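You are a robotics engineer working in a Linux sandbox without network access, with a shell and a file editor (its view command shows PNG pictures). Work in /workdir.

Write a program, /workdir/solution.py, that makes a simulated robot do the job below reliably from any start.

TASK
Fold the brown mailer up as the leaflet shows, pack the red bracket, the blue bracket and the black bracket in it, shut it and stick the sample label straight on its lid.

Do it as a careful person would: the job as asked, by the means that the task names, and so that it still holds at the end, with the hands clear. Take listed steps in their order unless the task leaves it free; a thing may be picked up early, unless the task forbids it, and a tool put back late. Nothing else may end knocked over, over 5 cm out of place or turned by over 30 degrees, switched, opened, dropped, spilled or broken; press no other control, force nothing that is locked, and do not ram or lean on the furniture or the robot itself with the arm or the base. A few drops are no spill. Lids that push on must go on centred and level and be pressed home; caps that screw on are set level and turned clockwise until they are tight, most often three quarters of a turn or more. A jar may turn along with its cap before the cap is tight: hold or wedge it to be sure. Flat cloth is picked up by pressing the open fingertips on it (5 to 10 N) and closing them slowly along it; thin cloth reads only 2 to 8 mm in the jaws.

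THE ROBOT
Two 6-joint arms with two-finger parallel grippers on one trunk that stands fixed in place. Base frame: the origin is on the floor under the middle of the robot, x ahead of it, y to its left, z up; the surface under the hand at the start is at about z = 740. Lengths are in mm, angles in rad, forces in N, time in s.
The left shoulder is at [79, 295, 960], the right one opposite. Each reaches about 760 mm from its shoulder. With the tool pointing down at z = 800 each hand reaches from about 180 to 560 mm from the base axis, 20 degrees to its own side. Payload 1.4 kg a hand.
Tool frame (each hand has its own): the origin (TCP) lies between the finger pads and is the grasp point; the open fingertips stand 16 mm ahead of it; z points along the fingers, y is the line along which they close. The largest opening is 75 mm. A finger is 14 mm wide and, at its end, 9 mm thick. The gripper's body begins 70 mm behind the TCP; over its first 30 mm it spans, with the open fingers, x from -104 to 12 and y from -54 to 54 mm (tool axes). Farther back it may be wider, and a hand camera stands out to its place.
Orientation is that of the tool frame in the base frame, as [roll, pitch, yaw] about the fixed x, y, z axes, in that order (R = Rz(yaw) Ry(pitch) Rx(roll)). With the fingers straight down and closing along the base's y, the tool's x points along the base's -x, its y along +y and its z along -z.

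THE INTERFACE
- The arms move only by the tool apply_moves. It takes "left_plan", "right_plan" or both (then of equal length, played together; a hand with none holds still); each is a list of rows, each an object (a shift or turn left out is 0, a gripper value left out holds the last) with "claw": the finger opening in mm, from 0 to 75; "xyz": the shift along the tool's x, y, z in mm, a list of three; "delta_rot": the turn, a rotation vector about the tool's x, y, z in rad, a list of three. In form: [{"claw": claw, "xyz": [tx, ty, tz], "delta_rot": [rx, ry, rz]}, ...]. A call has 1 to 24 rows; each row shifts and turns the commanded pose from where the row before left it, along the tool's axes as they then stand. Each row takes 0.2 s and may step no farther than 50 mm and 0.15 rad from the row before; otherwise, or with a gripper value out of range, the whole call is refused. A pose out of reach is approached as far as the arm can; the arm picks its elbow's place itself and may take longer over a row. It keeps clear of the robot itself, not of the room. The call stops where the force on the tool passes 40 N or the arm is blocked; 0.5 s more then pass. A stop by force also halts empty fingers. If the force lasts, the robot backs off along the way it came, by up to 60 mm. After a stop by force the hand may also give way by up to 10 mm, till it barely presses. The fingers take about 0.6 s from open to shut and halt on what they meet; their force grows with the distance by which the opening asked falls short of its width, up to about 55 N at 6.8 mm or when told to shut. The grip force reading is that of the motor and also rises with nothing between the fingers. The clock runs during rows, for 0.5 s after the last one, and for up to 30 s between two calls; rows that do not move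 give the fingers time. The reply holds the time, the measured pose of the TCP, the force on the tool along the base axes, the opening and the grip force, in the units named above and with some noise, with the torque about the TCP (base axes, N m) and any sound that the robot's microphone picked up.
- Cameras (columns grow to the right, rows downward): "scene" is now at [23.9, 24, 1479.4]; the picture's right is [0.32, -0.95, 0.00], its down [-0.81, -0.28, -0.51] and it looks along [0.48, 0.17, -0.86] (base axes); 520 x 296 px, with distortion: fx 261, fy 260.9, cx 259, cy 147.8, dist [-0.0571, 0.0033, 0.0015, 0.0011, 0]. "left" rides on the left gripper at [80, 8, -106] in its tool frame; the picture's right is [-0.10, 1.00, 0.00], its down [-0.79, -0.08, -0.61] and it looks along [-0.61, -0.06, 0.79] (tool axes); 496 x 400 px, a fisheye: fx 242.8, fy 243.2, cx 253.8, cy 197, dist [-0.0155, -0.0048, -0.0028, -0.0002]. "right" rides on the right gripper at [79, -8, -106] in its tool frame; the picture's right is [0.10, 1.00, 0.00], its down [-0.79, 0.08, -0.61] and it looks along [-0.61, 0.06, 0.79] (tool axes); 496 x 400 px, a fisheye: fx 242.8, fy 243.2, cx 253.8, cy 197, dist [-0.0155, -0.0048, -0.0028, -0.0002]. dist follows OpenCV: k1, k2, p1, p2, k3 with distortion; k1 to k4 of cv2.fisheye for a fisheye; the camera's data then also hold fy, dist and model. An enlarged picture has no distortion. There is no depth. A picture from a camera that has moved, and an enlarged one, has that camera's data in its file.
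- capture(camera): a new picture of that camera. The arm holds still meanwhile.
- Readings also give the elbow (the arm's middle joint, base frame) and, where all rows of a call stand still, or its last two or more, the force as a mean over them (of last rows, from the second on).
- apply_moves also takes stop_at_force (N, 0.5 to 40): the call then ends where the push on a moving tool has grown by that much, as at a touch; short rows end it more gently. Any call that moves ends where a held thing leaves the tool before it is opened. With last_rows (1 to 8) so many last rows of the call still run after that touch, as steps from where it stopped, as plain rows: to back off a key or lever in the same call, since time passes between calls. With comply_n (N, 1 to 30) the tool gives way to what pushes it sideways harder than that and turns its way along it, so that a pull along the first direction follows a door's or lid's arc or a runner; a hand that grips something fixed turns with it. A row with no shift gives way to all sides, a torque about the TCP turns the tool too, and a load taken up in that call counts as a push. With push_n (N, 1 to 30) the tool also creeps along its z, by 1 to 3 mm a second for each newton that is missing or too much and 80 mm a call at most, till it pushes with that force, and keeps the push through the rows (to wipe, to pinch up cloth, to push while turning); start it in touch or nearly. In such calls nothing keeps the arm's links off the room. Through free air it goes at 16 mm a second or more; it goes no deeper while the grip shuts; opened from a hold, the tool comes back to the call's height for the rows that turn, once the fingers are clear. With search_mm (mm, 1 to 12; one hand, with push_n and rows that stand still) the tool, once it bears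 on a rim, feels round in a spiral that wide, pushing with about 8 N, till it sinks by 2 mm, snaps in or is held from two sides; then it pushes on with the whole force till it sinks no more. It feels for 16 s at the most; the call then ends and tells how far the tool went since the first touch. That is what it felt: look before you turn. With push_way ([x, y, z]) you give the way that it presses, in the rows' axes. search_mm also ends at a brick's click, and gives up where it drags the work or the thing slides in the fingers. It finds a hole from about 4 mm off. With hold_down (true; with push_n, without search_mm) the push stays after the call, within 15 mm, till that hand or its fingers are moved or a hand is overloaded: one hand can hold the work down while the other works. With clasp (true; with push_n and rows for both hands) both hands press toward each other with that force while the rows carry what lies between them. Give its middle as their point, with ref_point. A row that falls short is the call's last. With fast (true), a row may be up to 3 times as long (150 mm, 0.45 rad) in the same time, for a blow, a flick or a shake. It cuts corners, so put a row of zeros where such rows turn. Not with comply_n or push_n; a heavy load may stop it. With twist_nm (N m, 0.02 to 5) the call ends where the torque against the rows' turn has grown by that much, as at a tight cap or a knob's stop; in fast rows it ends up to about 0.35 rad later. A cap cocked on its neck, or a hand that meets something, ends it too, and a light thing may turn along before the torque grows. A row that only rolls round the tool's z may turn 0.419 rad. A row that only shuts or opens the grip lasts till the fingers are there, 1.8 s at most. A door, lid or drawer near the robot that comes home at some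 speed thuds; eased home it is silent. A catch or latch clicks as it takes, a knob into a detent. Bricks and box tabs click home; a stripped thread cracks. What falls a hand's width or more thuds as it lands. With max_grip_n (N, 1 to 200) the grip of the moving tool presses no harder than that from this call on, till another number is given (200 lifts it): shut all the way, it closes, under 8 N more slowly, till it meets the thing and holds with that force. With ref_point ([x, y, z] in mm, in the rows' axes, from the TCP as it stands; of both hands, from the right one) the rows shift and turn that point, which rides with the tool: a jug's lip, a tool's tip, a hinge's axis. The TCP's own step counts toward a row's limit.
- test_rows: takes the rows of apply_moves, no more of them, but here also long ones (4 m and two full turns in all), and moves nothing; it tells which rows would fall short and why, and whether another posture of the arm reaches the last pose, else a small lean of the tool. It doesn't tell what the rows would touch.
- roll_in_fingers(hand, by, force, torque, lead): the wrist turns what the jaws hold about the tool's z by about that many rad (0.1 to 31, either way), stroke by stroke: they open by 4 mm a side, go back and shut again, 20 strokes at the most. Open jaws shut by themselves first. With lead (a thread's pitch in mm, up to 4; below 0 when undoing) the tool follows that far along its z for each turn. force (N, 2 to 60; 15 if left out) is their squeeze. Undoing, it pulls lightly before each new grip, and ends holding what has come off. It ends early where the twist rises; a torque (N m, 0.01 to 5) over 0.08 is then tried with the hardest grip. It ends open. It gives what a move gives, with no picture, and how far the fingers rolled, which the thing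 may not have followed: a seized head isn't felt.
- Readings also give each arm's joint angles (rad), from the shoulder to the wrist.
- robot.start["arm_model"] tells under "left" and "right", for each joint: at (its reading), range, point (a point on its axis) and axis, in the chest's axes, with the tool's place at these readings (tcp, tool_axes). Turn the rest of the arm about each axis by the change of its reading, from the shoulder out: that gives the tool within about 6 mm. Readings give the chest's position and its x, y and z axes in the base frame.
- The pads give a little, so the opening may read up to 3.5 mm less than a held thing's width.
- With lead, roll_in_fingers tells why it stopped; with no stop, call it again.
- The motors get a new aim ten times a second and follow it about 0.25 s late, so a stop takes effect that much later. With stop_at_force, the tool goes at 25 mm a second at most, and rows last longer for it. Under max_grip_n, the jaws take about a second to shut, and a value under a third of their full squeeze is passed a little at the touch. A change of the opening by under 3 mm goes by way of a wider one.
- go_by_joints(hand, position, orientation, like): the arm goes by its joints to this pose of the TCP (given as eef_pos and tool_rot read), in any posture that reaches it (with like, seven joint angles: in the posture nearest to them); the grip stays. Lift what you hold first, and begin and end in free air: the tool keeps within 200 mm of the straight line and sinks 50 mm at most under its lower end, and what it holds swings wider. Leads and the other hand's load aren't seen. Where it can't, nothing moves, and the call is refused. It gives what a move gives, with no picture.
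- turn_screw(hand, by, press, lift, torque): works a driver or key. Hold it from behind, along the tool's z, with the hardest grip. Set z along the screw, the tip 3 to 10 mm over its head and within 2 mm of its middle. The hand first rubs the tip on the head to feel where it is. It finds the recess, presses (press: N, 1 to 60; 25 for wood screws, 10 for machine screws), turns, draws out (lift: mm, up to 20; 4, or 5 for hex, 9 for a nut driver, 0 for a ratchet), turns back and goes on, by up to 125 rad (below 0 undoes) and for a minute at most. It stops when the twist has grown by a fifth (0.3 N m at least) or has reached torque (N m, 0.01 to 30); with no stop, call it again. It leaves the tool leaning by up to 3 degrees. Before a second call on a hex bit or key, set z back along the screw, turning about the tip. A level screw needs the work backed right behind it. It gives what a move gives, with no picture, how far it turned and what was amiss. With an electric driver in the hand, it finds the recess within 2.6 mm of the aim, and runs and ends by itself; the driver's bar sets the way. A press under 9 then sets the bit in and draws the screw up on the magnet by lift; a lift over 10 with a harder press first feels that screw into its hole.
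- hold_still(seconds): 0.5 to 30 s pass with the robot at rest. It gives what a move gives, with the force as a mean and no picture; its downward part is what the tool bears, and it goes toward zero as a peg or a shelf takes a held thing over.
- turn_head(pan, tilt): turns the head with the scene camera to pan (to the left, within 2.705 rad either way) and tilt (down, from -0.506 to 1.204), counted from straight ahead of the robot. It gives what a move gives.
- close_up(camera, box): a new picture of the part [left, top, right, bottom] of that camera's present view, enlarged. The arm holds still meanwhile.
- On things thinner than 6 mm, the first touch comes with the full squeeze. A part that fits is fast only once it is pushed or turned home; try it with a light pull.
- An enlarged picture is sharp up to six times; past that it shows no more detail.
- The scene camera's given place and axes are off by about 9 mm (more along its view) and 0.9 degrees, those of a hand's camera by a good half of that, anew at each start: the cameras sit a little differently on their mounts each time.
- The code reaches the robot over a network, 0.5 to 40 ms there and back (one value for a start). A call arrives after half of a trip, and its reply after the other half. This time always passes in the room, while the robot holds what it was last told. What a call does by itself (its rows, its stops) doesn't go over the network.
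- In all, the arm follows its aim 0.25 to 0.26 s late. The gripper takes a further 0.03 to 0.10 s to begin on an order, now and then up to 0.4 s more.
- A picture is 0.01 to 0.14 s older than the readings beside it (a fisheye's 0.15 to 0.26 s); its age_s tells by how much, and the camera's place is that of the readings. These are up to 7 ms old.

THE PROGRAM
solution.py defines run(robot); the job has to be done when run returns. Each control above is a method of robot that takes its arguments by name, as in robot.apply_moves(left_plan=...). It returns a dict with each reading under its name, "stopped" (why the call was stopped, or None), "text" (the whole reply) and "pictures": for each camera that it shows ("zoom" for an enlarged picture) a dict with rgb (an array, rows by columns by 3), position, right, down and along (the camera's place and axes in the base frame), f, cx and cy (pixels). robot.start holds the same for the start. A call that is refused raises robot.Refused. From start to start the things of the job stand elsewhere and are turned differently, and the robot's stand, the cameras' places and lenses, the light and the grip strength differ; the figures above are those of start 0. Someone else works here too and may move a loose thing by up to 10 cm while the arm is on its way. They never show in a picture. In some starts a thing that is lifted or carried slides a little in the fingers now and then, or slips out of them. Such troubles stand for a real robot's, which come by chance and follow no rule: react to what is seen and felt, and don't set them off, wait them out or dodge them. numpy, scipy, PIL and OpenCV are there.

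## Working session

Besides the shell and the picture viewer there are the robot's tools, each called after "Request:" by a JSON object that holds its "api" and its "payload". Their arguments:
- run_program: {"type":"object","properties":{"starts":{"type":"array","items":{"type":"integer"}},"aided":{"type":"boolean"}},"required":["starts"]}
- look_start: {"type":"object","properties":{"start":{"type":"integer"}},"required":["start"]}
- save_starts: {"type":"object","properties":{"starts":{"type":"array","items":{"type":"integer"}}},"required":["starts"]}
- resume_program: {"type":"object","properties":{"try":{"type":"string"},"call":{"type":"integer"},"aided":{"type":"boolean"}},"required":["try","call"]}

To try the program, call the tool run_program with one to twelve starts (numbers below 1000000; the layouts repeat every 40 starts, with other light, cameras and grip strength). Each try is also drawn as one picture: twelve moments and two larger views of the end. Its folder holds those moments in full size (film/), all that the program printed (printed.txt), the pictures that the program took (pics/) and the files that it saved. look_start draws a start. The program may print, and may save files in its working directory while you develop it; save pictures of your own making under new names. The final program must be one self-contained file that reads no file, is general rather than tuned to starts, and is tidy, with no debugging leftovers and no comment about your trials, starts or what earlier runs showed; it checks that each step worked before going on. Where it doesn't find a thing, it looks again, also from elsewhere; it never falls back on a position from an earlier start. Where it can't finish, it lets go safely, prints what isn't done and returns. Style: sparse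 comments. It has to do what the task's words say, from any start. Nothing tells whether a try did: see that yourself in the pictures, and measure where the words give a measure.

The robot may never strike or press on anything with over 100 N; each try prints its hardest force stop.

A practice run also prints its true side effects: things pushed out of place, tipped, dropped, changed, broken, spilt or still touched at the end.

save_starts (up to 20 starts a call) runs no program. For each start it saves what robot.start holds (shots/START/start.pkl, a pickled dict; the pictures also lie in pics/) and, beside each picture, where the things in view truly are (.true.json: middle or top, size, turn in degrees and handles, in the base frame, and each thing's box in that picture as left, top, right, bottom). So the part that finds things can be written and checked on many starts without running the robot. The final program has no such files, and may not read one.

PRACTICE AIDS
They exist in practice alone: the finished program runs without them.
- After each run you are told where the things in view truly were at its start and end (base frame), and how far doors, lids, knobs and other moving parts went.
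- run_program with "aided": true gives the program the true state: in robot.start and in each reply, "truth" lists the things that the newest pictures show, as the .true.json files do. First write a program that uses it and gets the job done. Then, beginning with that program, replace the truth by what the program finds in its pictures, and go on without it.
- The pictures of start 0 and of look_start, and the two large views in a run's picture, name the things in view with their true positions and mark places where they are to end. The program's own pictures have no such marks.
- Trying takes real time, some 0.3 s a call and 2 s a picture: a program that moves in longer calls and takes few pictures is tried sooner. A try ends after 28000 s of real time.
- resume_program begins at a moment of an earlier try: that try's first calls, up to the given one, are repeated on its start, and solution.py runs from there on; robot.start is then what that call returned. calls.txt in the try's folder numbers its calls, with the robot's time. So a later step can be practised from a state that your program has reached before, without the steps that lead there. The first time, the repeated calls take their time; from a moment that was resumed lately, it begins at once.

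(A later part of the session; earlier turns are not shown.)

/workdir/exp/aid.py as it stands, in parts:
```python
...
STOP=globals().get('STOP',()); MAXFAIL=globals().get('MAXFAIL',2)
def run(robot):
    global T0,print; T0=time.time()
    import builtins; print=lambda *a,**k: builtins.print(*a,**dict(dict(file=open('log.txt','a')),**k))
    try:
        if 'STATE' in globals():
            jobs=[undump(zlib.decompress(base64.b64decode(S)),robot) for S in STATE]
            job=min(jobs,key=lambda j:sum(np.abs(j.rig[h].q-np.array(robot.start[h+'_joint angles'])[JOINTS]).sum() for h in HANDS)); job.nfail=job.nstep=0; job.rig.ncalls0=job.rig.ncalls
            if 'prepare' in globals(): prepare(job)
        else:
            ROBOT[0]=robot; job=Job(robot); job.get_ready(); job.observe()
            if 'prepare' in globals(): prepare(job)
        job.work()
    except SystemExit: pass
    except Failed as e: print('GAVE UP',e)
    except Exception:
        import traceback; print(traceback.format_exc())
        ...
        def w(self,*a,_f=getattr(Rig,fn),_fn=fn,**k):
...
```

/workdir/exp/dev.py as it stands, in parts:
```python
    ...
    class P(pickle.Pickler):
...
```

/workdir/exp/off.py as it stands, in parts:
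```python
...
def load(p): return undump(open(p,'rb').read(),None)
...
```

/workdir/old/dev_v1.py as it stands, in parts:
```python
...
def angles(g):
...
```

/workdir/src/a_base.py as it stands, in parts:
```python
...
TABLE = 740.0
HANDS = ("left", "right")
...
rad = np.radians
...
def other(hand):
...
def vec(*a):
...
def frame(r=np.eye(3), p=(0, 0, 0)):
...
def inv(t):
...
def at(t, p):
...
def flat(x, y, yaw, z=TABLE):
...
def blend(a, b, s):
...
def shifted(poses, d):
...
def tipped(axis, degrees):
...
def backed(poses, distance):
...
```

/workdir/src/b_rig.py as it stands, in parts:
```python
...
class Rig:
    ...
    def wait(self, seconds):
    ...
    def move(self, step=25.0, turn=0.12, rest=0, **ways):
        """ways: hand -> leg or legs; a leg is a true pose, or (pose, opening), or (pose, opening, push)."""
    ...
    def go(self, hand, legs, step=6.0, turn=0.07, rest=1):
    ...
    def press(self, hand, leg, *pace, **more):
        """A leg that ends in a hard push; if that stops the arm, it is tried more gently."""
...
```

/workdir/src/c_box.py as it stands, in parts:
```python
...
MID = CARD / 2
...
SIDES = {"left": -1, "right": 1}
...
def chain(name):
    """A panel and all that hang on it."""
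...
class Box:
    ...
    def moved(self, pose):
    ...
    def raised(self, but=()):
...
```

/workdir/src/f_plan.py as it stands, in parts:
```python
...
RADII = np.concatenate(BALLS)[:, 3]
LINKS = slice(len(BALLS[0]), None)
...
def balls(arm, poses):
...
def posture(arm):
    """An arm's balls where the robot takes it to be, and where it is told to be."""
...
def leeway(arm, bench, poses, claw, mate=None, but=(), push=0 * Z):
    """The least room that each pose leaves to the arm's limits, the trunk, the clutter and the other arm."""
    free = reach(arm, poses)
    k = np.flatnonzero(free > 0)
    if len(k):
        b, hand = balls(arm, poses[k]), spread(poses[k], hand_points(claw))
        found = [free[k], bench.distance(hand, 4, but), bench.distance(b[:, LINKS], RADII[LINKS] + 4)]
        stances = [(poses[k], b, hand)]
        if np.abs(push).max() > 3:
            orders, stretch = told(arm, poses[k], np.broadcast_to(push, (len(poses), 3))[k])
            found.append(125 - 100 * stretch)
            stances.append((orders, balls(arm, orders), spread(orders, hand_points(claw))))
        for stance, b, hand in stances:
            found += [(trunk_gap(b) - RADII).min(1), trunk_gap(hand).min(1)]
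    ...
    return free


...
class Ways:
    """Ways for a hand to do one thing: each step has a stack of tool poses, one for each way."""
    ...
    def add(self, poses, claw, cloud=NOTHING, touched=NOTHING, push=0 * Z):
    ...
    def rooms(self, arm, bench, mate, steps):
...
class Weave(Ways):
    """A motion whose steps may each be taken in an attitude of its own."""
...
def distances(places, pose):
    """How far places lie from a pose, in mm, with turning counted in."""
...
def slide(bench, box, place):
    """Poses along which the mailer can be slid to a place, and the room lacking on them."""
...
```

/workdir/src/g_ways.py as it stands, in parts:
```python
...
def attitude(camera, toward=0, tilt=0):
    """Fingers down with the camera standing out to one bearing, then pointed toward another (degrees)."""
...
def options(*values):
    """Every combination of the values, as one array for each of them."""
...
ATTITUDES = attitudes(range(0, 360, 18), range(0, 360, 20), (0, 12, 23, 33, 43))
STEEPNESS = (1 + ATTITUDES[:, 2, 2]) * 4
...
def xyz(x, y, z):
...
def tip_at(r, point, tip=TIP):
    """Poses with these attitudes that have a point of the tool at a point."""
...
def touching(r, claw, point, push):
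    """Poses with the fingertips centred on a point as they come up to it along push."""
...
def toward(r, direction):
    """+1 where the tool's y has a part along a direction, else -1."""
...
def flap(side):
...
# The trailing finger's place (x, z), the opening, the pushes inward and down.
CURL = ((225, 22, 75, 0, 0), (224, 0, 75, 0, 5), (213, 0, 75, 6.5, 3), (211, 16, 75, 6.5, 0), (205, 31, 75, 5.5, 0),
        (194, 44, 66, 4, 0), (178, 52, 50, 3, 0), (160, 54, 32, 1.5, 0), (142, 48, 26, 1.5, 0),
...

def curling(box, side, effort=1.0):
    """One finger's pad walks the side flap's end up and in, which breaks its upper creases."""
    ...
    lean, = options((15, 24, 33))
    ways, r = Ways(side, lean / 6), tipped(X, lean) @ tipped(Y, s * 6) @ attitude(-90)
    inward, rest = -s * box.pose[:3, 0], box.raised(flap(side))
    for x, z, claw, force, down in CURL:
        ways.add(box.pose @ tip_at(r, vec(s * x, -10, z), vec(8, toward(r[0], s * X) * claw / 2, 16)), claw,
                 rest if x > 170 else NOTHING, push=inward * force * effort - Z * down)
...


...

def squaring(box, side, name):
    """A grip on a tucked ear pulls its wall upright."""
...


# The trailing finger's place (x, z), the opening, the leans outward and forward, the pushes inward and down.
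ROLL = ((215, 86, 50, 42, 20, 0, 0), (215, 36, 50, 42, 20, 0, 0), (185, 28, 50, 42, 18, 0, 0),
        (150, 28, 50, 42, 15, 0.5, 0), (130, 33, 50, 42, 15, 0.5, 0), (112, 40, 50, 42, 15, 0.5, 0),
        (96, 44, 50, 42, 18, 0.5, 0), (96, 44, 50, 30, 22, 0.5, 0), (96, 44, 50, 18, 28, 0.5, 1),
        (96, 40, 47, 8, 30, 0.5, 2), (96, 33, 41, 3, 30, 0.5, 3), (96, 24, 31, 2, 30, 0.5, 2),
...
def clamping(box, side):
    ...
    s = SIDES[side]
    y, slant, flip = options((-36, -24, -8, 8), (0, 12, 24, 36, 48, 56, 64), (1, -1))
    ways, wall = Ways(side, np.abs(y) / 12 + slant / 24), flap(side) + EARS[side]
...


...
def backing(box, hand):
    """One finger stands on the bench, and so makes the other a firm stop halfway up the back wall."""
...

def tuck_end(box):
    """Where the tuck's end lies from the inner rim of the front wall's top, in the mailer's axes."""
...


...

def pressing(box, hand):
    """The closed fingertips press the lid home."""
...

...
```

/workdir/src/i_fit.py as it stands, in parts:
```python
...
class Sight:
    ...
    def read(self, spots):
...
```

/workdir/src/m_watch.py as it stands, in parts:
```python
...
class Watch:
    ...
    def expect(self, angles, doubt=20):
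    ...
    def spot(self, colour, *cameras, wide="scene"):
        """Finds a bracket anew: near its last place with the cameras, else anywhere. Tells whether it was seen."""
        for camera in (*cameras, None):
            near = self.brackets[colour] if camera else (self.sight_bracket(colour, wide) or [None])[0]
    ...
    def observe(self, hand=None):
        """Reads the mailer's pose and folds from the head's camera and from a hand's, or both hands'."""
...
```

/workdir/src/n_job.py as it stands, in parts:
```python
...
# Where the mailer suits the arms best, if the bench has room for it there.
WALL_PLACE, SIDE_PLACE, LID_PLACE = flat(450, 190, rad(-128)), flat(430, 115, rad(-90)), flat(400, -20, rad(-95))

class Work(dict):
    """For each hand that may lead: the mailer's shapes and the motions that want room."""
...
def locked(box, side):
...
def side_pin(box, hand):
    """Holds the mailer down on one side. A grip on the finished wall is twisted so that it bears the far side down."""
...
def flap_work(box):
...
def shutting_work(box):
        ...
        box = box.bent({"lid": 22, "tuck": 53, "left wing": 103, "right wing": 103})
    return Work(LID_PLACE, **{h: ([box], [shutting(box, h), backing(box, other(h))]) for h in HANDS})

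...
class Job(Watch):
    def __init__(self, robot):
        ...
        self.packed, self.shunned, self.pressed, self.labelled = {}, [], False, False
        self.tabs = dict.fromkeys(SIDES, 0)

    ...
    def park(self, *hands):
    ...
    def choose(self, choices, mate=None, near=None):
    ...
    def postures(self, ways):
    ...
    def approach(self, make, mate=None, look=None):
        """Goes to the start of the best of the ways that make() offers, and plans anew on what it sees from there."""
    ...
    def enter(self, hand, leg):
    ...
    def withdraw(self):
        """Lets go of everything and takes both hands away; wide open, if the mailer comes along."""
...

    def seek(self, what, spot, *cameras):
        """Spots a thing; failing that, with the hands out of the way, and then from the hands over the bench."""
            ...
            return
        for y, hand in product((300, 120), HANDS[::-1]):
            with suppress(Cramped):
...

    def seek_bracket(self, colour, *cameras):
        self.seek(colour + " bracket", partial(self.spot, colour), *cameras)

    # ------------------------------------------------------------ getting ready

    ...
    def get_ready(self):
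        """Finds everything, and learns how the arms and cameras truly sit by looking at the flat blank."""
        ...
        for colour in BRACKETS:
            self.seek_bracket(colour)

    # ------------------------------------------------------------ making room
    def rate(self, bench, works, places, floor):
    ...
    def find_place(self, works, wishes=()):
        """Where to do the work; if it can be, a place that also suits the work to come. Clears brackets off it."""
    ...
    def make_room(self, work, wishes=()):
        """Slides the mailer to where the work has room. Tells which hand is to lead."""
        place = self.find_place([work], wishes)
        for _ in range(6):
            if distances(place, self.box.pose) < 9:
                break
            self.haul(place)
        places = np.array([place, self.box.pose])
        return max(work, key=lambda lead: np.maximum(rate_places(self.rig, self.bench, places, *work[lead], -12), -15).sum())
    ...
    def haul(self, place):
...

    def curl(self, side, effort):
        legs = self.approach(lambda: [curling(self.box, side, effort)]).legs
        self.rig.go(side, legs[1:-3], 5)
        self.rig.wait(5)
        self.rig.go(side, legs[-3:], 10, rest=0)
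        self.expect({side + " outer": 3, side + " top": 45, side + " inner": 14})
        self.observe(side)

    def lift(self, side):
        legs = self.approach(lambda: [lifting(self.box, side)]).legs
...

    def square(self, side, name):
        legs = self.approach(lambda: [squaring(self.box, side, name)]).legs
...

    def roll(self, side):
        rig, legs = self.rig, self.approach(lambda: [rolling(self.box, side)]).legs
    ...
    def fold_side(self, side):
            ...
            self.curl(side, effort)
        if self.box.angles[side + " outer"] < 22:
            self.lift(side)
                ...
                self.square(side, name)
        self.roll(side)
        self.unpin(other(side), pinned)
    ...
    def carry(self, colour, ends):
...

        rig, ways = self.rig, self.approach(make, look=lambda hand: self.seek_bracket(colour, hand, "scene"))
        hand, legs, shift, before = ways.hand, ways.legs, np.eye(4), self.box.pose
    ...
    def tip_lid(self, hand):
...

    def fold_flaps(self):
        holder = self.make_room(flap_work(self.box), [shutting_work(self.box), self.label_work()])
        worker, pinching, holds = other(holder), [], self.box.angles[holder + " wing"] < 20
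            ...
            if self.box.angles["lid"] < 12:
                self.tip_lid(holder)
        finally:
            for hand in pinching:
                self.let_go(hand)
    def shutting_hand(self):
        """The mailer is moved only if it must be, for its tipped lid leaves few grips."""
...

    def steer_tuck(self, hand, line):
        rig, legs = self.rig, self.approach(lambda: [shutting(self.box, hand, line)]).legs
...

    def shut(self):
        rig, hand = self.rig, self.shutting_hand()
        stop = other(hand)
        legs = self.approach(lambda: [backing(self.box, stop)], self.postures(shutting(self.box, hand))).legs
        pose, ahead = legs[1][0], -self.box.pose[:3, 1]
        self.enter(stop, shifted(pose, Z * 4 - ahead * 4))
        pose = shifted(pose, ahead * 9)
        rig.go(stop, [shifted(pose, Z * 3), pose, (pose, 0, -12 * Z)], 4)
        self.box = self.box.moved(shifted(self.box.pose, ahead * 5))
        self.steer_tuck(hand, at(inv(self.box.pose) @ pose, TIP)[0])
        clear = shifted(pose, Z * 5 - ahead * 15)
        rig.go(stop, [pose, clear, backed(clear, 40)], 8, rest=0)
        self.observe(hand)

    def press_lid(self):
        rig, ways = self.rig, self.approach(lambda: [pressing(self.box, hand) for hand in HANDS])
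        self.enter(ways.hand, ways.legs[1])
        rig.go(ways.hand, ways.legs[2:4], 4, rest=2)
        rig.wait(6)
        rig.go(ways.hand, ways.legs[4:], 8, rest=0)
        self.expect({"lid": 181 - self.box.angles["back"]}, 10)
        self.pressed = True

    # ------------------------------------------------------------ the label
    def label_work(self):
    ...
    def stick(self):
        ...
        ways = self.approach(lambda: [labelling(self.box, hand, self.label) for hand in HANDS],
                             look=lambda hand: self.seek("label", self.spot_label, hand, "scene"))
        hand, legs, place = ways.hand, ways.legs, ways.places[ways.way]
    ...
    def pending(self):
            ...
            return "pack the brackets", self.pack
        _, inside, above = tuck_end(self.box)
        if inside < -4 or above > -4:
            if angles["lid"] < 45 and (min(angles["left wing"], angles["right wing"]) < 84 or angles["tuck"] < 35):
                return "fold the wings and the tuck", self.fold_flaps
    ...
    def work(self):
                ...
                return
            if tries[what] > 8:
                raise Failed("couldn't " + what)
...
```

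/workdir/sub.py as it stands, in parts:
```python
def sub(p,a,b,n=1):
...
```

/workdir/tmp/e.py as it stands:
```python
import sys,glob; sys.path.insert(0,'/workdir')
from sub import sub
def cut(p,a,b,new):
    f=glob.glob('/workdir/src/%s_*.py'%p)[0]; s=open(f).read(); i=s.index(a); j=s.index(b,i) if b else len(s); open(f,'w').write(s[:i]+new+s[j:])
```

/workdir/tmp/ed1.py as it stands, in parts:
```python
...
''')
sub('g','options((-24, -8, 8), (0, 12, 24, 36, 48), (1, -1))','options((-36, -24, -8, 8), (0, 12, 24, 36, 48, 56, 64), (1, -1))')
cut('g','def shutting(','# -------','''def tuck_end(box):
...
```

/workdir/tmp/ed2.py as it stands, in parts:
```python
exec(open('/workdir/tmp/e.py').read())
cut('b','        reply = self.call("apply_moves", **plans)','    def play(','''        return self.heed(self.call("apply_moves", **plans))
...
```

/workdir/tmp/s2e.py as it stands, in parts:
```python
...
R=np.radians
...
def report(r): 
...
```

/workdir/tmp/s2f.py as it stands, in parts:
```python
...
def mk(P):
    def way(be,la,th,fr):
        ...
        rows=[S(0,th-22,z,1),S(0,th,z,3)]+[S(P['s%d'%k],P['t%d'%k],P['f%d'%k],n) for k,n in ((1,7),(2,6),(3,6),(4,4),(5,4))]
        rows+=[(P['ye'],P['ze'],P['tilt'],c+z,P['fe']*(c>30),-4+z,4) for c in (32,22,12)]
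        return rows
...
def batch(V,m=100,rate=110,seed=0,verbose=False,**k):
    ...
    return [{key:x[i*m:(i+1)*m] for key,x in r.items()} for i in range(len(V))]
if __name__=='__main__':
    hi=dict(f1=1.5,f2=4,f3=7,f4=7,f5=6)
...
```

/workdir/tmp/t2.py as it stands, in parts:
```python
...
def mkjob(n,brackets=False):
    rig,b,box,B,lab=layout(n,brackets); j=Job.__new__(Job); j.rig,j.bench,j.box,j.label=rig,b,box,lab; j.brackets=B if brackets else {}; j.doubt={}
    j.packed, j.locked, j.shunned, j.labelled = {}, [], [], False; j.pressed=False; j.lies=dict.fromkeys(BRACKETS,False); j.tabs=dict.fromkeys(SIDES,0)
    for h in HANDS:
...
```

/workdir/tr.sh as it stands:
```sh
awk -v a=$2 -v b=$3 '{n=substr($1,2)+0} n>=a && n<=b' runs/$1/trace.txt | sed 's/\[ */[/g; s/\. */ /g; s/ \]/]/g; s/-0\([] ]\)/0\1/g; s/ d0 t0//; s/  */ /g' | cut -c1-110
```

```bash
cd /workdir; python3 - <<'EOF'
s=open('tmp/s2f.py').read()
s=s.replace("rows+=[(P['ye'],P['ze'],P['tilt'],c+z,P['fe']*(c>30),-4+z,4) for c in (32,22,12)]",
"cs,sn=np.cos(R(P['tilt'])),np.sin(R(P['tilt'])); rows+=[(y-P['ce']*cs,h-P['ce']*sn,P['tilt'],P['ce'],z,f+z,5) for y,h,f in ((P['ye'],P['ze'],-3),(P['ye']-2,62,-4))]").replace("fe=0)","ce=42)")
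open('tmp/s2f.py','w').write(s)
EOF
cat > tmp/s2g.py <<'EOF'
exec(open('/workdir/tmp/s2f.py').read().split("if __name__")[0])
hi=dict(f1=1.5,f2=4.5,f3=7,f4=7.5,f5=6,d=40,t1=68,t2=86,t3=108,t4=112,t5=109,s1=122,s2=131,s3=138,s4=146,s5=158,dn=-1,ye=-36,ze=88,tilt=45)
V=[{},dict(ze=82),dict(ze=94),dict(ye=-30),dict(ye=-30,ce=52),dict(ye=-30,ce=52,gap=50),dict(tilt=52),dict(tilt=36),dict(s5=161),dict(d=37),dict(d=43),dict(dn=0)]
t=time.time()
R_=batch([dict(hi,**v) for v in V],verbose=True)
for v,r in zip(V,R_): print(v,end=' '); report(r)
ok=np.concatenate([r['ok'] for r in R_]); e=np.concatenate([r['e'] for r in R_]); pk=np.concatenate([r['peak'] for r in R_]); cl=np.concatenate([r['clear'] for r in R_]); mf=np.concatenate([r['mf'] for r in R_])
print('fail e',e[~ok].mean(0),mf[~ok].mean(),np.nanpercentile(cl[~ok],(10,50,90)),'peak e',e[pk>25].mean(0),(pk>25).mean())
EOF
OMP_NUM_THREADS=1 python3 tmp/s2g.py | tail -16
```

```text
6 slope [153.0, 159.0, 165.0] th [95.0, 102.0, 109.0] yb [1.0, 3.0, 5.0] Fy [4.5, 6.0, 8.1] Fz [-6.8, -4.3, -3.4] Ein [1.0, 8.0, 16.0] Ez [-23.0, -12.0, -2.0]
7 slope [157.0, 160.0, 166.0] th [90.0, 94.0, 99.0] yb [-11.0, -4.0, 2.0] Fy [-5.5, -3.7, -0.8] Fz [-7.4, -3.8, 0.2] Ein [-0.0, 1.0, 4.0] Ez [-24.0, -14.0, -6.0]
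8 slope [161.0, 168.0, 178.0] th [87.0, 93.0, 98.0] yb [-11.0, -4.0, 2.0] Fy [-1.0, 2.0, 4.8] Fz [-23.0, -17.8, -4.8] Ein [-0.0, 3.0, 6.0] Ez [-48.0, -29.0, -14.0]
{} ok 0.78  clear>1 0.93 clear [-30.   4.   8.  14.] thmax [ 97. 103. 109.] yb [-11.  -5.   0.] peak [19.8 25.8] slope [160. 167.]
{'ze': 82} ok 0.96  clear>1 0.96 clear [ 0.  4.  9. 15.] thmax [ 99. 104. 110.] yb [-7. -3.  2.] peak [17.1 21.7] slope [162. 167.]
{'ze': 94} ok 0.96  clear>1 0.98 clear [ 1.  3.  8. 14.] thmax [ 99. 103. 108.] yb [-11.  -2.   3.] peak [10.3 22. ] slope [163. 176.]
{'ye': -30} ok 0.73  clear>1 0.97 clear [ 0.  4.  9. 14.] thmax [100. 104. 109.] yb [-5. -1.  2.] peak [20.5 25.1] slope [160. 164.]
{'ye': -30, 'ce': 52} ok 0.93  clear>1 0.95 clear [-2.  3.  8. 14.] thmax [ 99. 103. 108.] yb [-8. -2.  3.] peak [18.4 22.9] slope [166. 170.]
{'ye': -30, 'ce': 52, 'gap': 50} ok 0.97  clear>1 0.99 clear [ 3.  4.  9. 14.] thmax [ 99. 104. 109.] yb [-8. -3.  2.] peak [18.6 21.9] slope [164. 169.]
{'tilt': 52} ok 0.85  clear>1 0.97 clear [-1.  3.  9. 14.] thmax [ 98. 104. 108.] yb [-6. -1.  2.] peak [18.3 23.6] slope [161. 167.]
{'tilt': 36} ok 0.96  clear>1 0.95 clear [-0.  3.  9. 14.] thmax [ 98. 104. 110.] yb [-11.  -6.   0.] peak [11.5 23.2] slope [164. 174.]
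{'s5': 161} ok 0.95  clear>1 0.94 clear [-1.  5.  9. 15.] thmax [ 99. 104. 110.] yb [-14.  -8.  -2.] peak [17.1 21.2] slope [162. 167.]
{'d': 37} ok 0.86  clear>1 0.92 clear [-5.  1.  6. 12.] thmax [ 96. 101. 107.] yb [-7. -3.  2.] peak [16.5 23.5] slope [161. 172.]
{'d': 43} ok 0.69  clear>1 0.96 clear [-1.  4. 11. 16.] thmax [100. 105. 111.] yb [-11.  -7.  -1.] peak [18.8 24.2] slope [160. 166.]
{'dn': 0} ok 0.80  clear>1 0.93 clear [-2.  2.  8. 13.] thmax [ 99. 104. 108.] yb [-12.  -6.   0.] peak [18.2 22.4] slope [160. 167.]
fail e [-1.3136121   2.02291287] 0.6919059121495094 [-4.54005356  7.52590034 13.53435553] peak e [-2.29990827 -3.42046473] 0.02666666666666667
```

```bash
cd /workdir; python3 - <<'EOF'
s=open('tmp/s2f.py').read()
i=s.index("cs,sn=np.cos"); j=s.index("\n",i)
s=s[:i]+"rows+=[(P['ye'],P['ze']+u,P['tilt'],c+z,z,P['fz']+z,4) for c,u in ((P['gap'],P['up']),(P['gap']/2+P['ce']/2,P['up']/2),(P['ce'],0))]"+s[j:]
s=s.replace("ce=42)","ce=18,fz=-3,up=0)")
open('tmp/s2f.py','w').write(s)
s=open('tmp/s2g.py').read()
s=s.replace("ye=-36,ze=88,tilt=45","ye=-60,ze=66,tilt=46")
i=s.index("V=["); j=s.index("\n",i)
s=s[:i]+"V=[{},dict(ye=-56),dict(ye=-64),dict(ze=62),dict(ze=70),dict(up=5),dict(ce=24),dict(ce=24,ye=-64,ze=60,up=8),dict(tilt=52),dict(tilt=38),dict(fz=0),dict(gap=48)]"+s[j:]
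open('tmp/s2g.py','w').write(s)
EOF
OMP_NUM_THREADS=1 python3 tmp/s2g.py | tail -16
```

```text
7 slope [155.0, 158.0, 164.0] th [80.0, 93.0, 97.0] yb [-7.0, 1.0, 3.0] Fy [-3.1, -0.9, 0.9] Fz [-2.5, -0.7, 1.3] Ein [-13.0, 1.0, 2.0] Ez [-20.0, -9.0, 3.0]
8 slope [159.0, 163.0, 166.0] th [75.0, 95.0, 99.0] yb [-7.0, 0.0, 3.0] Fy [-3.6, -2.7, 1.7] Fz [-5.4, -3.7, -1.2] Ein [-20.0, 1.0, 2.0] Ez [-25.0, -18.0, -8.0]
9 slope [164.0, 168.0, 172.0] th [67.0, 97.0, 102.0] yb [-7.0, -1.0, 3.0] Fy [-3.4, -2.0, 1.6] Fz [-4.7, -3.3, -1.6] Ein [-26.0, 1.0, 6.0] Ez [-36.0, -29.0, -19.0]
{} ok 0.85  clear>1 0.93 clear [-30.   4.   8.  14.] thmax [ 97. 103. 109.] yb [-8. -1.  2.] peak [ 9.4 14.4] slope [165. 168.]
{'ye': -56} ok 0.87  clear>1 0.93 clear [-8.  3.  9. 14.] thmax [ 99. 104. 110.] yb [-3.  0.  3.] peak [ 9.2 13. ] slope [165. 168.]
{'ye': -64} ok 0.95  clear>1 0.98 clear [ 1.  3.  8. 14.] thmax [ 99. 103. 109.] yb [-10.  -3.   2.] peak [ 9.5 12.5] slope [166. 168.]
{'ze': 62} ok 0.96  clear>1 0.96 clear [-1.  4.  9. 14.] thmax [101. 105. 109.] yb [-6. -2.  2.] peak [ 9.3 12. ] slope [167. 170.]
{'ze': 70} ok 0.83  clear>1 0.93 clear [-23.   3.   8.  13.] thmax [ 99. 103. 108.] yb [-5. -1.  3.] peak [ 9.7 13.6] slope [163. 167.]
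{'up': 5} ok 0.81  clear>1 0.99 clear [ 3.  4.  9. 14.] thmax [ 99. 104. 109.] yb [-2.  1.  3.] peak [ 9.6 11.9] slope [166. 169.]
{'ce': 24} ok 0.85  clear>1 0.98 clear [ 1.  4.  9. 14.] thmax [ 98. 104. 108.] yb [-6. -1.  2.] peak [ 9.5 11.9] slope [163. 165.]
{'ce': 24, 'ye': -64, 'ze': 60, 'up': 8} ok 0.89  clear>1 0.94 clear [-22.   3.   9.  14.] thmax [ 99. 103. 109.] yb [-8.  0.  3.] peak [ 9.4 11.7] slope [168. 170.]
{'tilt': 52} ok 0.84  clear>1 0.92 clear [-19.   3.   8.  14.] thmax [ 98. 103. 109.] yb [-6. -0.  3.] peak [ 9.5 13.4] slope [165. 168.]
{'tilt': 38} ok 0.91  clear>1 0.96 clear [-4.  4.  9. 13.] thmax [ 99. 105. 112.] yb [-8. -2.  2.] peak [ 9.7 65.1] slope [166. 168.]
{'fz': 0} ok 0.83  clear>1 0.96 clear [-2.  4.  9. 15.] thmax [ 99. 104. 110.] yb [-6.  0.  3.] peak [ 9.3 12.3] slope [163. 166.]
{'gap': 48} ok 0.82  clear>1 0.93 clear [-13.   3.   9.  14.] thmax [100. 105. 110.] yb [-6. -1.  2.] peak [ 9.2 11.7] slope [165. 169.]
fail e [-1.59980605  3.30907105] 0.6425442339139876 [-19.39076925   8.75147859  14.13042484] peak e [-1.54100384 -4.94099272] 0.021666666666666667
```

```bash
cd /workdir; python3 - <<'EOF'
s=open('tmp/s2f.py').read()
i=s.index("rows+=[(P['ye']"); j=s.index("\n",i)
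s=s[:i]+"rows+=[(P['y6'],P['z6'],P['tilt'],P['c6'],P['f6'],P['fz']+z,4),(P['ye'],P['ze'],P['tilt'],P['c7'],z,P['fz']+z,4),(P['ye'],P['ze'],P['tilt'],P['ce'],z,P['fz']+z,4)]"+s[j:]
s=s.replace("ce=18,fz=-3,up=0)","ce=18,fz=-4,y6=-50,z6=58,c6=36,f6=3,c7=28)")
open('tmp/s2f.py','w').write(s)
s=open('tmp/s2g.py').read()
s=s.replace("ye=-60,ze=66","ye=-60,ze=62")
i=s.index("V=["); j=s.index("\n",i)
s=s[:i]+"V=[{},dict(z6=54),dict(c6=42),dict(c6=30,c7=24),dict(f6=5),dict(f6=1),dict(y6=-54),dict(y6=-46),dict(s5=162),dict(dn=0),dict(ye=-64),dict(s4=150,s5=161,d=38)]"+s[j:]
open('tmp/s2g.py','w').write(s)
EOF
OMP_NUM_THREADS=1 python3 tmp/s2g.py | tail -16
```

```text
7 slope [159.0, 163.0, 167.0] th [91.0, 97.0, 105.0] yb [1.0, 3.0, 5.0] Fy [-2.6, 1.0, 4.5] Fz [-7.4, -4.1, -2.0] Ein [0.0, 4.0, 10.0] Ez [-27.0, -19.0, -11.0]
8 slope [163.0, 166.0, 170.0] th [92.0, 98.0, 106.0] yb [-9.0, -4.0, -0.0] Fy [-3.8, -2.8, -1.8] Fz [-4.2, -1.6, 0.4] Ein [0.0, 2.0, 8.0] Ez [-32.0, -25.0, -18.0]
9 slope [167.0, 170.0, 174.0] th [90.0, 99.0, 120.0] yb [-10.0, -4.0, -0.0] Fy [-3.3, -1.5, 1.0] Fz [-4.7, -2.8, -1.0] Ein [0.0, 3.0, 20.0] Ez [-40.0, -33.0, -27.0]
{} ok 0.96  clear>1 0.93 clear [-30.   4.   8.  14.] thmax [ 98. 105. 112.] yb [-8. -3. -1.] peak [ 9.4 15.2] slope [167. 170.]
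{'z6': 54} ok 0.99  clear>1 0.96 clear [ 0.  4.  9. 15.] thmax [ 99. 106. 120.] yb [-11.  -5.  -1.] peak [ 9.4 31.6] slope [167. 171.]
{'c6': 42} ok 1.00  clear>1 0.98 clear [ 1.  3.  8. 14.] thmax [ 99. 104. 113.] yb [-7. -4. -1.] peak [ 9.6 12.5] slope [168. 171.]
{'c6': 30, 'c7': 24} ok 1.00  clear>1 0.97 clear [ 0.  4.  9. 14.] thmax [101. 107. 124.] yb [-9. -3.  0.] peak [ 9.3 12. ] slope [167. 170.]
{'f6': 5} ok 0.98  clear>1 0.96 clear [-3.  4.  9. 13.] thmax [100. 105. 115.] yb [-8. -3.  0.] peak [ 9.6 13.6] slope [168. 171.]
{'f6': 1} ok 0.99  clear>1 0.99 clear [ 3.  4.  9. 14.] thmax [100. 106. 118.] yb [-9. -5. -1.] peak [ 9.6 12.2] slope [167. 170.]
{'y6': -54} ok 0.99  clear>1 0.99 clear [ 2.  4.  9. 14.] thmax [ 99. 105. 111.] yb [-7. -2.  1.] peak [ 9.6 25.5] slope [167. 170.]
{'y6': -46} ok 1.00  clear>1 0.98 clear [ 1.  4.  9. 14.] thmax [101. 107. 120.] yb [-10.  -5.  -2.] peak [ 9.5 12.3] slope [168. 171.]
{'s5': 162} ok 0.99  clear>1 0.95 clear [-1.  5.  9. 15.] thmax [ 99. 106. 120.] yb [-12.  -5.  -0.] peak [ 9.4 26.7] slope [168. 171.]
{'dn': 0} ok 0.99  clear>1 0.95 clear [-1.  3.  7. 12.] thmax [ 99. 105. 115.] yb [-8. -4. -0.] peak [ 9.4 15.5] slope [168. 171.]
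{'ye': -64} ok 1.00  clear>1 0.97 clear [ 0.  4.  9. 15.] thmax [100. 106. 117.] yb [-13.  -7.  -3.] peak [ 9.3 13.6] slope [168. 170.]
{'s4': 150, 's5': 161, 'd': 38} ok 1.00  clear>1 0.95 clear [-1.  4.  8. 13.] thmax [ 99. 105. 117.] yb [-9. -4. -0.] peak [ 9.7 13.2] slope [167. 170.]
fail e [-3.52322072 -6.05663519] 0.6641402676033742 [-35.8336227  -30.93178954  -4.34567726] peak e [-1.45856369 -3.28893314] 0.035
```

```bash
cd /workdir; python3 - <<'EOF'
import cv2,glob,numpy as np,json
ims=[cv2.imread(sorted(glob.glob('shots/%d/pics/*scene.png'%n))[0]) for n in (1,25,11,23,39,20)]
cv2.imwrite('tmp/m.png',np.vstack([np.hstack(ims[i:i+3]) for i in (0,3)]))
import pickle
L=pickle.load(open('tmp/lay.pkl','rb')); E=pickle.load(open('tmp/edge.pkl','rb'))
for n in (1,25,11,23,39,20):
    print(n,round(E[n]['front']),np.round(E[n]['tray']),{k:(np.round(v['centre'][:2]).tolist(),round(v.get('yaw',0))) for k,v in L[n].items() if 'centre' in v and ('leaf' in k or 'label' in k or k=='brown mailer')})
print(list(L[1]))
EOF
grep -n "def find_bench" -A48 src/h_find.py
```

```text
1 190 [ 250.  465. -365. -190.] {'brown mailer': ([345.0, 305.0], -87), 'sample label': ([534.0, 54.0], -100)}
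25 195 [ 265.  480. -505. -325.] {'brown mailer': ([445.0, 152.0], -15), 'sample label': ([476.0, -219.0], -85), 'label feeder': ([519.0, -215.0], -85)}
11 200 [ 270.  485. -505. -330.] {'brown mailer': ([323.0, 171.0], -112), 'sample label': ([509.0, -153.0], -70)}
23 200 [ 270.  485. -495. -265.] {'brown mailer': ([315.0, 187.0], -85), 'sample label': ([437.0, -170.0], -75), 'label feeder': ([479.0, -159.0], -75)}
39 200 [ 265.  480. -570. -390.] {'brown mailer': ([395.0, 105.0], -8), 'sample label': ([441.0, -147.0], -70), 'label feeder': ([482.0, -133.0], -70)}
20 205 [ 275.  495. -440. -260.] {'brown mailer': ([326.0, 261.0], -81), 'sample label': ([480.0, -89.0], -117)}
['brown mailer', 'red bracket', 'brown mailer inside', 'blue bracket', 'black bracket', 'sample label', 'brown mailer right outer wall', 'brown mailer right front ear', 'brown mailer front wall', 'brown mailer right wall top', 'brown mailer right inner wall', 'brown mailer right back ear', 'brown mailer back wall', 'brown mailer left front ear', 'brown mailer left outer wall', 'brown mailer right lid wing']
47:def find_bench(view):
48-    """The bench's edges, and what stands along its back and to the right."""
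49-    bench, plan = Bench(), Plan(view, TABLE, 4)
50-    green = plan.of((view.green > 0.55) & (view.green < 1.6) & (view.light > 0.55))
51-    xs, ys = plan.grid[:, 0, 0], plan.grid[0, :, 1]
52-    bench.front = xs[np.argmax(green[:, np.abs(ys - 150) < 300].mean(1) > 0.3)] + 4
53-    left = ys[np.flatnonzero(green[(xs > bench.front) & (xs < bench.front + 450)].mean(0) > 0.25)[-1]]
54-    here, tall = np.eye(4), (600, 1600)
55-    bench.put("left wall", here, (-500, 1500), (left, 1500), tall)
56-    bench.put("back wall", here, (bench.front + 640, 1500), (-1500, 1500), tall)
57-    band = (plan.grid[..., 0] > bench.front + 420) & (plan.grid[..., 0] < bench.front + 620) & (plan.grid[..., 1] < left)
58-    for k, foot in enumerate(plan.blobs(plan.of(view.white) & band, 130, 30)):
59-        if plan.area(foot) > 9000:
60-            x = foot[:, 0].min()
61-            y = foot[foot[:, 0] < x + 60, 1]
62-            bench.put("leaflet %d" % k, here, (x - 2, 1500), (y.min() - 10, y.max() + 5), (600, TABLE + 310))
63-    trays = [b for b in plan.blobs(plan.of(view.bluish), 0, 0) if plan.area(b) > 9000]
64-    if trays:
65-        (x0, y0, _), (x1, y1, _) = trays[0].min(0), trays[0].max(0)
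66-        bench.put("tray", here, (x0 - 5, x1), (y0, y1 + 6), (600, TABLE + 42))
67-        bench.put("fixtures", here, (bench.front, x1 + 60), (-1500, y0 - 15), (600, TABLE + 70))
68-    return bench
69-
70-
71-def find_label(view, z=FEEDER_TOP, near=None):
72-    """Poses of the label-sized white patches at that height, their y along their length and away from the robot."""
73-    plan = Plan(view, z, 2.5) if near is None else Plan(view, z, 0.7, *around(near, 130))
74-    found = []
75-    for blob in plan.blobs(plan.of(view.white), 14, 22):
76-        (x, y), sides, angle = cv2.minAreaRect(blob[:, :2].astype(np.float32))
77-        misfit = np.abs(np.sort(sides) - (60, 80)).max()
78-        if misfit < 12 and plan.area(blob) > 0.75 * np.prod(sides):
79-            yaw = wrap(rad(angle + 90 * (sides[0] > sides[1])) + np.pi / 2, np.pi) - np.pi / 2
80-            found.append((misfit, flat(x, y, yaw, z)))
81-    return [pose for _, pose in sorted(found, key=lambda f: f[0])]
82-
83-
84-def on_feeder(view, label):
85-    """The label's pose with its y toward the feeder, or None if it lies on none."""
86-    for pose in (label, label @ flat(0, 0, np.pi, 0)):
87-        top = sample(view.green, view.px(at(pose, cuboid((-42, -21, 0, 21, 42), (56, 70, 84), [0]))))
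88-        light = sample(view.light, view.px(at(pose, cuboid((-42, 0, 42), (56, 84), [0]))))
89-        if np.nanmedian(top) < 0.5 and np.nanmedian(light) < 0.85:
90-            return pose
91-    return None
92-
93-
94-def axis_pose(points):
95-    middle = points.mean(0)
```

View /workdir/tmp/m.png

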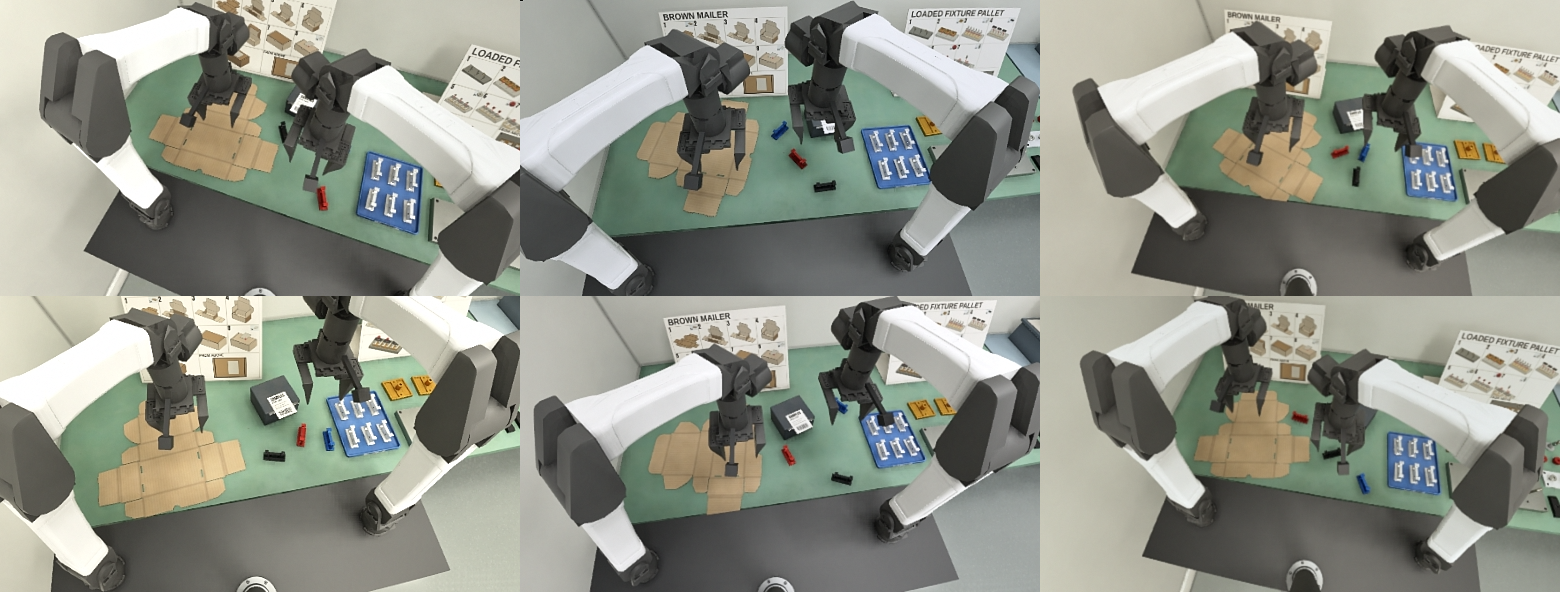

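```bash
cd /workdir; cat > tmp/ed3.py <<'EOF'
exec(open('/workdir/tmp/e.py').read())
# curl
cut('g','CURL = (','def curling(','''CURL = ((229, 22, 75, 0, 0), (228, 0, 75, 0, 5), (207, 0, 75, 2.5, 6), (213, 0, 75, 10, 4), (211, 16, 75, 10, 0),
        (205, 31, 75, 9, 0), (194, 44, 66, 7, 0), (178, 52, 50, 4, 0), (160, 54, 32, 2, 0), (142, 48, 26, 1.5, 0),
        (175, 52, 55, 0, 0), (197, 54, 72, 0, 0), (200, 100, 72, 0, 0))


''')
sub('g','vec(s * x, -10, z), vec(8','vec(s * x, -3, z), vec(8')
sub('g','tipped(X, lean) @ tipped(Y, s * 6) @ attitude(-90)','tipped(X, lean) @ tipped(Y, s * 5) @ attitude(-90)')
cut('n','    def curl(self','        self.expect({side + " outer": 3','''    def curl(self, side, effort):
        rig, legs = self.rig, self.approach(lambda: [curling(self.box, side, effort)]).legs
        pin = rig[other(side)]
        braced = [(pin.aim, pin.claw, pin.push - leg[2] * (0.6, 0.6, 0)) for leg in legs]
        rig.go(side, legs[1:3], 5, rest=2)
        rig.move(5, 0.07, 1, **{side: legs[3:-3], pin.hand: braced[3:-3]})
        rig.wait(5)
        rig.move(10, 0.07, 0, **{side: legs[-3:], pin.hand: braced[-3:]})
''')
# nudging
cut('g','def squaring(','# The trailing finger\'s place (x, z), the opening, the leans','''def nudging(box, side, wall):
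    """The closed fingers push a leaning wall upright from outside; the back wall by a wing of its lid."""
    s, start = SIDES[side], box.angles[wall]
    name, spot, past = ("front", (43, s * 60, -MID), 3) if wall == "front" else (side + " wing", (36, s * 6, -MID), 8)
    ways, r = Weave(side, STEEPNESS), box.pose[:3, :3] @ ATTITUDES
    for angle, back, ahead, force in ((start, 50, -14, 0), (start, 0, -14, 0), (94, 0, past, 1)):
        bent = box.bent({wall: angle})
        push, point, cloud = bent.frame(name)[:3, 2], at(bent.frame(name), spot), bent.raised()
        near = np.linalg.norm(cloud - point, axis=1) < 40
        poses = backed(touching(r, 0, point + push * ahead, push), back)
        ways.add(poses, 0, cloud[~near] + push * max(ahead, 0), cloud[near] + push * max(ahead, 0), push * force)
    return ways


''')
cut('n','    def square(self','    def roll(self','''    def nudge_wall(self, side, wall):
        legs = self.approach(lambda: [nudging(self.box, side, wall)], look=lambda _: None).legs
        self.enter(side, legs[1])
        self.rig.go(side, legs[2], 4, rest=4)
        self.rig.go(side, legs[1::-1], 8, rest=0)
        self.expect({wall: 86}, 6)

''')
cut('n','''        if self.box.angles[side + " outer"] < 22:''','        self.roll(side)','''        for least in (22, 33):
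            outer, *upper = (self.box.angles[name] for name in flap(side))
            if outer < least and sum(upper) < 85:
                self.lift(side)
        for wall in ("front", "back") * (not self.locked):
            if self.box.angles[wall] < 85 and self.choose([nudging(self.box, side, wall)]).room > -3:
                self.nudge_wall(side, wall)
''')
cut('g','ROLL = (','        (96, 44, 50, 42, 18','''ROLL = ((230, 70, 70, 42, 20, 0, 0), (230, 17, 70, 42, 20, 0, 0), (200, 16, 70, 42, 18, 0, 0),
        (165, 16, 70, 42, 15, 0.5, 0), (139, 24, 62, 42, 15, 0.5, 0), (112, 40, 50, 42, 15, 0.5, 0),
''')
sub('g','(0, 12, 24, 36, 48, 56, 64), (1, -1))','(0, 12, 24, 36, 48), (1, -1))')
# shutting
cut('g','def tuck_end(','def pressing(','''# The lid's slope, the tuck's fold, and the push on the tuck.
TUCK = ((122, 68, 1.5), (131, 86, 4.5), (138, 108, 7), (146, 112, 7.5), (158, 109, 6))


def shutting(box, hand, line=None, deeper=0):
    """The lower finger steers the tuck in behind the front wall, then the upper one brings the lid down."""
    line = -5 * SIDES[hand] if line is None else line
    tilt, lean, swing, camera, aside = options((42, 48), (-24, -12, 0, 12, 24), (-24, -12, 0, 12, 24), (0, 180), (0, 12, 24))
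    ways, x = Ways(hand, (np.abs(lean) + np.abs(swing)) / 8 + aside / 3), line + SIDES[hand] * aside
    r = box.pose[:3, :3] @ tipped(Z, swing) @ tipped(Y, lean) @ tipped(X, tilt) @ attitude(camera)
    lower, back, lid, tuck = -toward(r, box.pose[:3, 1]), *(box.angles[name] for name in ("back", "lid", "tuck"))
    for slope, fold, force in ((0, tuck - 26, 0), (0, tuck - 6, 0), *TUCK):
        bent = box.bent({"lid": max(lid, slope - back), "tuck": fold + deeper * force / 5})
        panel = bent.frame("tuck")
        ways.add(tip_at(r, at(panel, xyz(40, -x, -MID)), xyz(1, lower * 21, 16)), 42,
                 bent.raised(chain("lid") + ["front"]), push=panel[:3, :3] @ vec(-min(force, 1), 0, force))
    for y, z, claw, force in ((-51, 57, 42, 2), (-60, 62, 30, 0), (-60, 62, 22, 0)):
        ways.add(tip_at(r, at(box.pose, xyz(x, y, z)), xyz(1, lower * claw / 2, 16)), claw,
                 push=box.pose[:3, :3] @ vec(0, force, -4))
    ways.add(shifted(ways.steps[-1][0], Z * 34), 22)
    return ways


''')
cut('n','    def steer_tuck(','    def press_lid(','''    def shut(self):
        rig, hand = self.rig, self.shutting_hand()
        stop, deeper = other(hand), min(4 * self.shuttings, 12)
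        ways = self.approach(lambda: [backing(self.box, stop)], self.postures(shutting(self.box, hand)))
        pose, claw, ahead = *ways.legs[1][:2], -self.box.pose[:3, 1]
        self.enter(stop, shifted(pose, Z * 5 - ahead * 5))
        pose = shifted(pose, ahead * 7)
        rig.go(stop, [shifted(pose, Z * 4), pose], 4)
        rig.press(stop, (pose, claw, -15 * Z))
        self.box = self.box.moved(shifted(self.box.pose, ahead * 5))
        legs = self.approach(lambda: [shutting(self.box, hand, ways.lines[ways.way], deeper)]).legs
        self.enter(hand, legs[1])
        self.shuttings += 1
        self.expect({"lid": 170 - self.box.angles["back"], "tuck": 90}, 40)
        rig.go(hand, legs[2:5], 5, rest=2)
        rig.go(hand, legs[5:8], 3, rest=2)
        rig.go(hand, legs[8:10], 3, rest=3)
        rig.go(hand, [legs[9][0], legs[10]], 6, rest=0)
        clear = shifted(pose, Z * 5 - ahead * 15)
        rig.go(stop, [pose, clear, backed(clear, 40)], 8, rest=0)
        self.observe(hand)

''')
sub('n','self.tabs = dict.fromkeys(SIDES, 0)','self.tabs, self.shuttings = dict.fromkeys(SIDES, 0), 0')
sub('n','''        _, inside, above = tuck_end(self.box)
        if inside < -4 or above > -4:
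''','''        if angles["back"] + angles["lid"] < 155:
''')
sub('n','if tries[what] > 8:','if tries[what] > 12:')
# tow
sub('n','holder = self.make_room(flap_work(self.box), [shutting_work(self.box), self.label_work()])','holder = self.make_room(flap_work(self.box))')
sub('n','''                self.tip_lid(holder)
''','''                self.tip_lid(holder)
            self.tow(holder)
''')
sub('n','    def fold_flaps(self):','''    def tow(self, hand):
        """The hand that pinches the lid slides the mailer to where it can be shut."""
        self.observe()
        arm, grip = self.rig[hand], Ways(hand)
        for distance in (0, 70):
            grip.add(backed(arm.aim[None], distance), 75)
        work = shutting_work(self.box.bent({hand + " wing": 103}))
        for _, needs in work.values():
            needs.insert(0, grip)
        path = slide(self.bench, self.box, self.find_place([work], [self.label_work()]))[0]
        poses = path @ inv(self.box.pose) @ arm.aim
        free = leeway(arm, self.bench, poses, 6, posture(self.rig[other(hand)]))
        count = int(np.cumprod(free > min(free[0], 4) - 4).sum())
        self.rig.go(hand, list(poses[:count]), 10, 0.06)
        self.box = self.box.moved(path[count - 1])

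    def fold_flaps(self):''')
sub('n','''    return Work(LID_PLACE, **{h: ([box], [shutting(box, h), backing(box, other(h))]) for h in HANDS})''','''    return Work(SHUT_PLACE, **{h: ([box], [shutting(box, h), backing(box, other(h))]) for h in HANDS})''')
sub('n','''WALL_PLACE, SIDE_PLACE, LID_PLACE = flat(450, 190, rad(-128)), flat(430, 115, rad(-90)), flat(400, -20, rad(-95))''',
'''WALL_PLACE, SIDE_PLACE = flat(450, 190, rad(-128)), flat(430, 115, rad(-90))
LID_PLACE, SHUT_PLACE = flat(400, -20, rad(-95)), flat(400, 0, rad(-110))''')
# hauls
cut('n','''        for _ in range(6):
            if distances(place''','        places = np.array([place, self.box.pose])','''        aim, enough = place, min(self.rate(self.bench, [work], place[None], -12)[0], 11) - 3
        for count in range(6):
            off = distances(place, self.box.pose)
            if off < 9 or off < 25 and self.rate(self.bench, [work], self.box.pose[None], -12)[0] > enough:
                break
            if count > 1 and off < 25:
                aim = blend(place, place @ inv(self.box.pose) @ aim, 0.7)
            self.haul(aim)
''')
# seeking
cut('n','    def seek(self, what','        for y, hand in product((300','''    def seek(self, what, spot):
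        """Spots a thing with the hands out of the way; failing that, from the hands over the bench."""
        self.park(*HANDS)
        if spot():
            return
''')
cut('n','    def seek_bracket(','    # ------------------------------------------------------------ getting ready','''    def watching(self, what, spot):
        """A look at a thing from a hand near it. Once it has been sought, it may be hidden by the hand."""
        sought = []

        def look(hand):
            if not spot(hand, "scene", wide=None) and not sought:
                sought.append(hand)
                self.seek(what, spot)
        return look

''')
sub('n','            self.seek_bracket(colour)\n','            self.seek(colour + " bracket", partial(self.spot, colour))\n')
sub('n','look=lambda hand: self.seek_bracket(colour, hand, "scene"))','look=self.watching(colour + " bracket", partial(self.spot, colour)))')
sub('n','look=lambda hand: self.seek("label", self.spot_label, hand, "scene"))','look=self.watching("label", self.spot_label))')
sub('m','for camera in (*cameras, None):','for camera in cameras + (None,) * bool(wide):',2)
sub('f','found = [free[k], bench.distance(hand, 4, but), bench.distance(b[:, LINKS], RADII[LINKS] + 4)]','''found = [free[k], bench.distance(hand, 4, but), bench.distance(b[:, LINKS], RADII[LINKS] + 4),
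                 (b[:, LINKS, 2] - RADII[LINKS]).min(1) - TABLE - 10]''')
open('/workdir/src/n_job.py','a').write('''

def run(robot):
    job = Job(robot)
    try:
        job.get_ready()
        job.observe()
        job.work()
    except job.troubles as trouble:
        print("Giving up: %s. Not done: %s." % (trouble, ", ".join(job.undone())))
        job.withdraw()
''')
EOF
python3 tmp/ed3.py; sed -i 's/j.pressed=False;/j.pressed=False; j.shuttings=0;/' tmp/t2.py
cat > tmp/t6.py <<'EOF'
exec(open('/workdir/exp/off.py').read())
for r,s in (('129_start78','s455'),):
    j=load('runs/%s/%s.state'%(r,s)); j.box=j.box.moved(flat(415,202,rad(-100)))
    side=j.locked[0]; w=side_pin(j.box,side); a=j.rig[side]
    y,slant,flip=options((-36,-24,-8,8),(0,12,24,36,48),(1,-1))
    b=balls(a,w.steps[1][0]); fr=w.rooms(a,j.bench,None,w.steps)
    for k in range(len(y)):
        if y[k]==-24 and flip[k]==1 or fr[k]>0: print(y[k],slant[k],flip[k],'%.0f'%fr[k],(b[k,LINKS,2]-RADII[LINKS]-TABLE).round())
    for sl in (56,64):
        p=j.box.pose @ tip_at(tipped(X, np.array([sl,sl])) @ attitude(np.array([-90,90])), xyz(-90, -24, 20)); b=balls(a,p); print(sl,(b[:,LINKS,2]-RADII[LINKS]-TABLE).round(), b[:,-1].round())
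EOF
OMP_NUM_THREADS=1 python3 tmp/t6.py; bash tr.sh 129_start78 470 478
```

```text
-36.0 12.0 1.0 10 [167. 191. 232. 236. 176. 229. 285. 335.]
-36.0 24.0 1.0 0 [164. 200. 226. 229. 187. 218. 282. 338.]
-24.0 0.0 1.0 -14 [162. 172. 228. 231. 156. 230. 276. 319.]
-24.0 12.0 1.0 7 [167. 191. 232. 236. 176. 229. 284. 333.]
-24.0 24.0 1.0 11 [164. 200. 226. 229. 187. 218. 281. 337.]
-24.0 36.0 1.0 -99 [153. 200. 209. 213. 189. 198. 268. 330.]
-24.0 48.0 1.0 -99 [135. 191. 182. 186. 182. 170. 245. 313.]
-8.0 24.0 1.0 16 [164. 200. 226. 229. 187. 218. 280. 334.]
8.0 24.0 1.0 1 [164. 200. 226. 229. 187. 218. 279. 332.]
8.0 36.0 1.0 1 [153. 200. 209. 213. 189. 198. 266. 326.]
56 [[118. 179. 159. 163. 173. 148. 223. 293.]
 [ 44. 104.  85.  89.  98.  73. 139. 198.]] [[ 216.  312. 1062.]
 [ 242.  327.  967.]]
64 [[100. 164. 133. 137. 160. 122. 194. 263.]
 [ 19.  83.  52.  57.  79.  42.  99. 151.]] [[ 226.  317. 1032.]
 [ 245.  329.  920.]]
#474 m l [-90 -38 32] err [0 -2 0] [0 0 0] w30 1/30 g0 F6 
#475 m l [-91 -36 21] err [-1 0 1] [0 0 0] w30 1/30 g0 F1 
#476 g l [-90 -37 20] err [0 -1 0] [0 -1 -1] w9 6/6 g26 F5 
#477 m l [-88 -36 19] err [1 0 -1] [0 -3 -2] w9 6/6 g26 F16 
```

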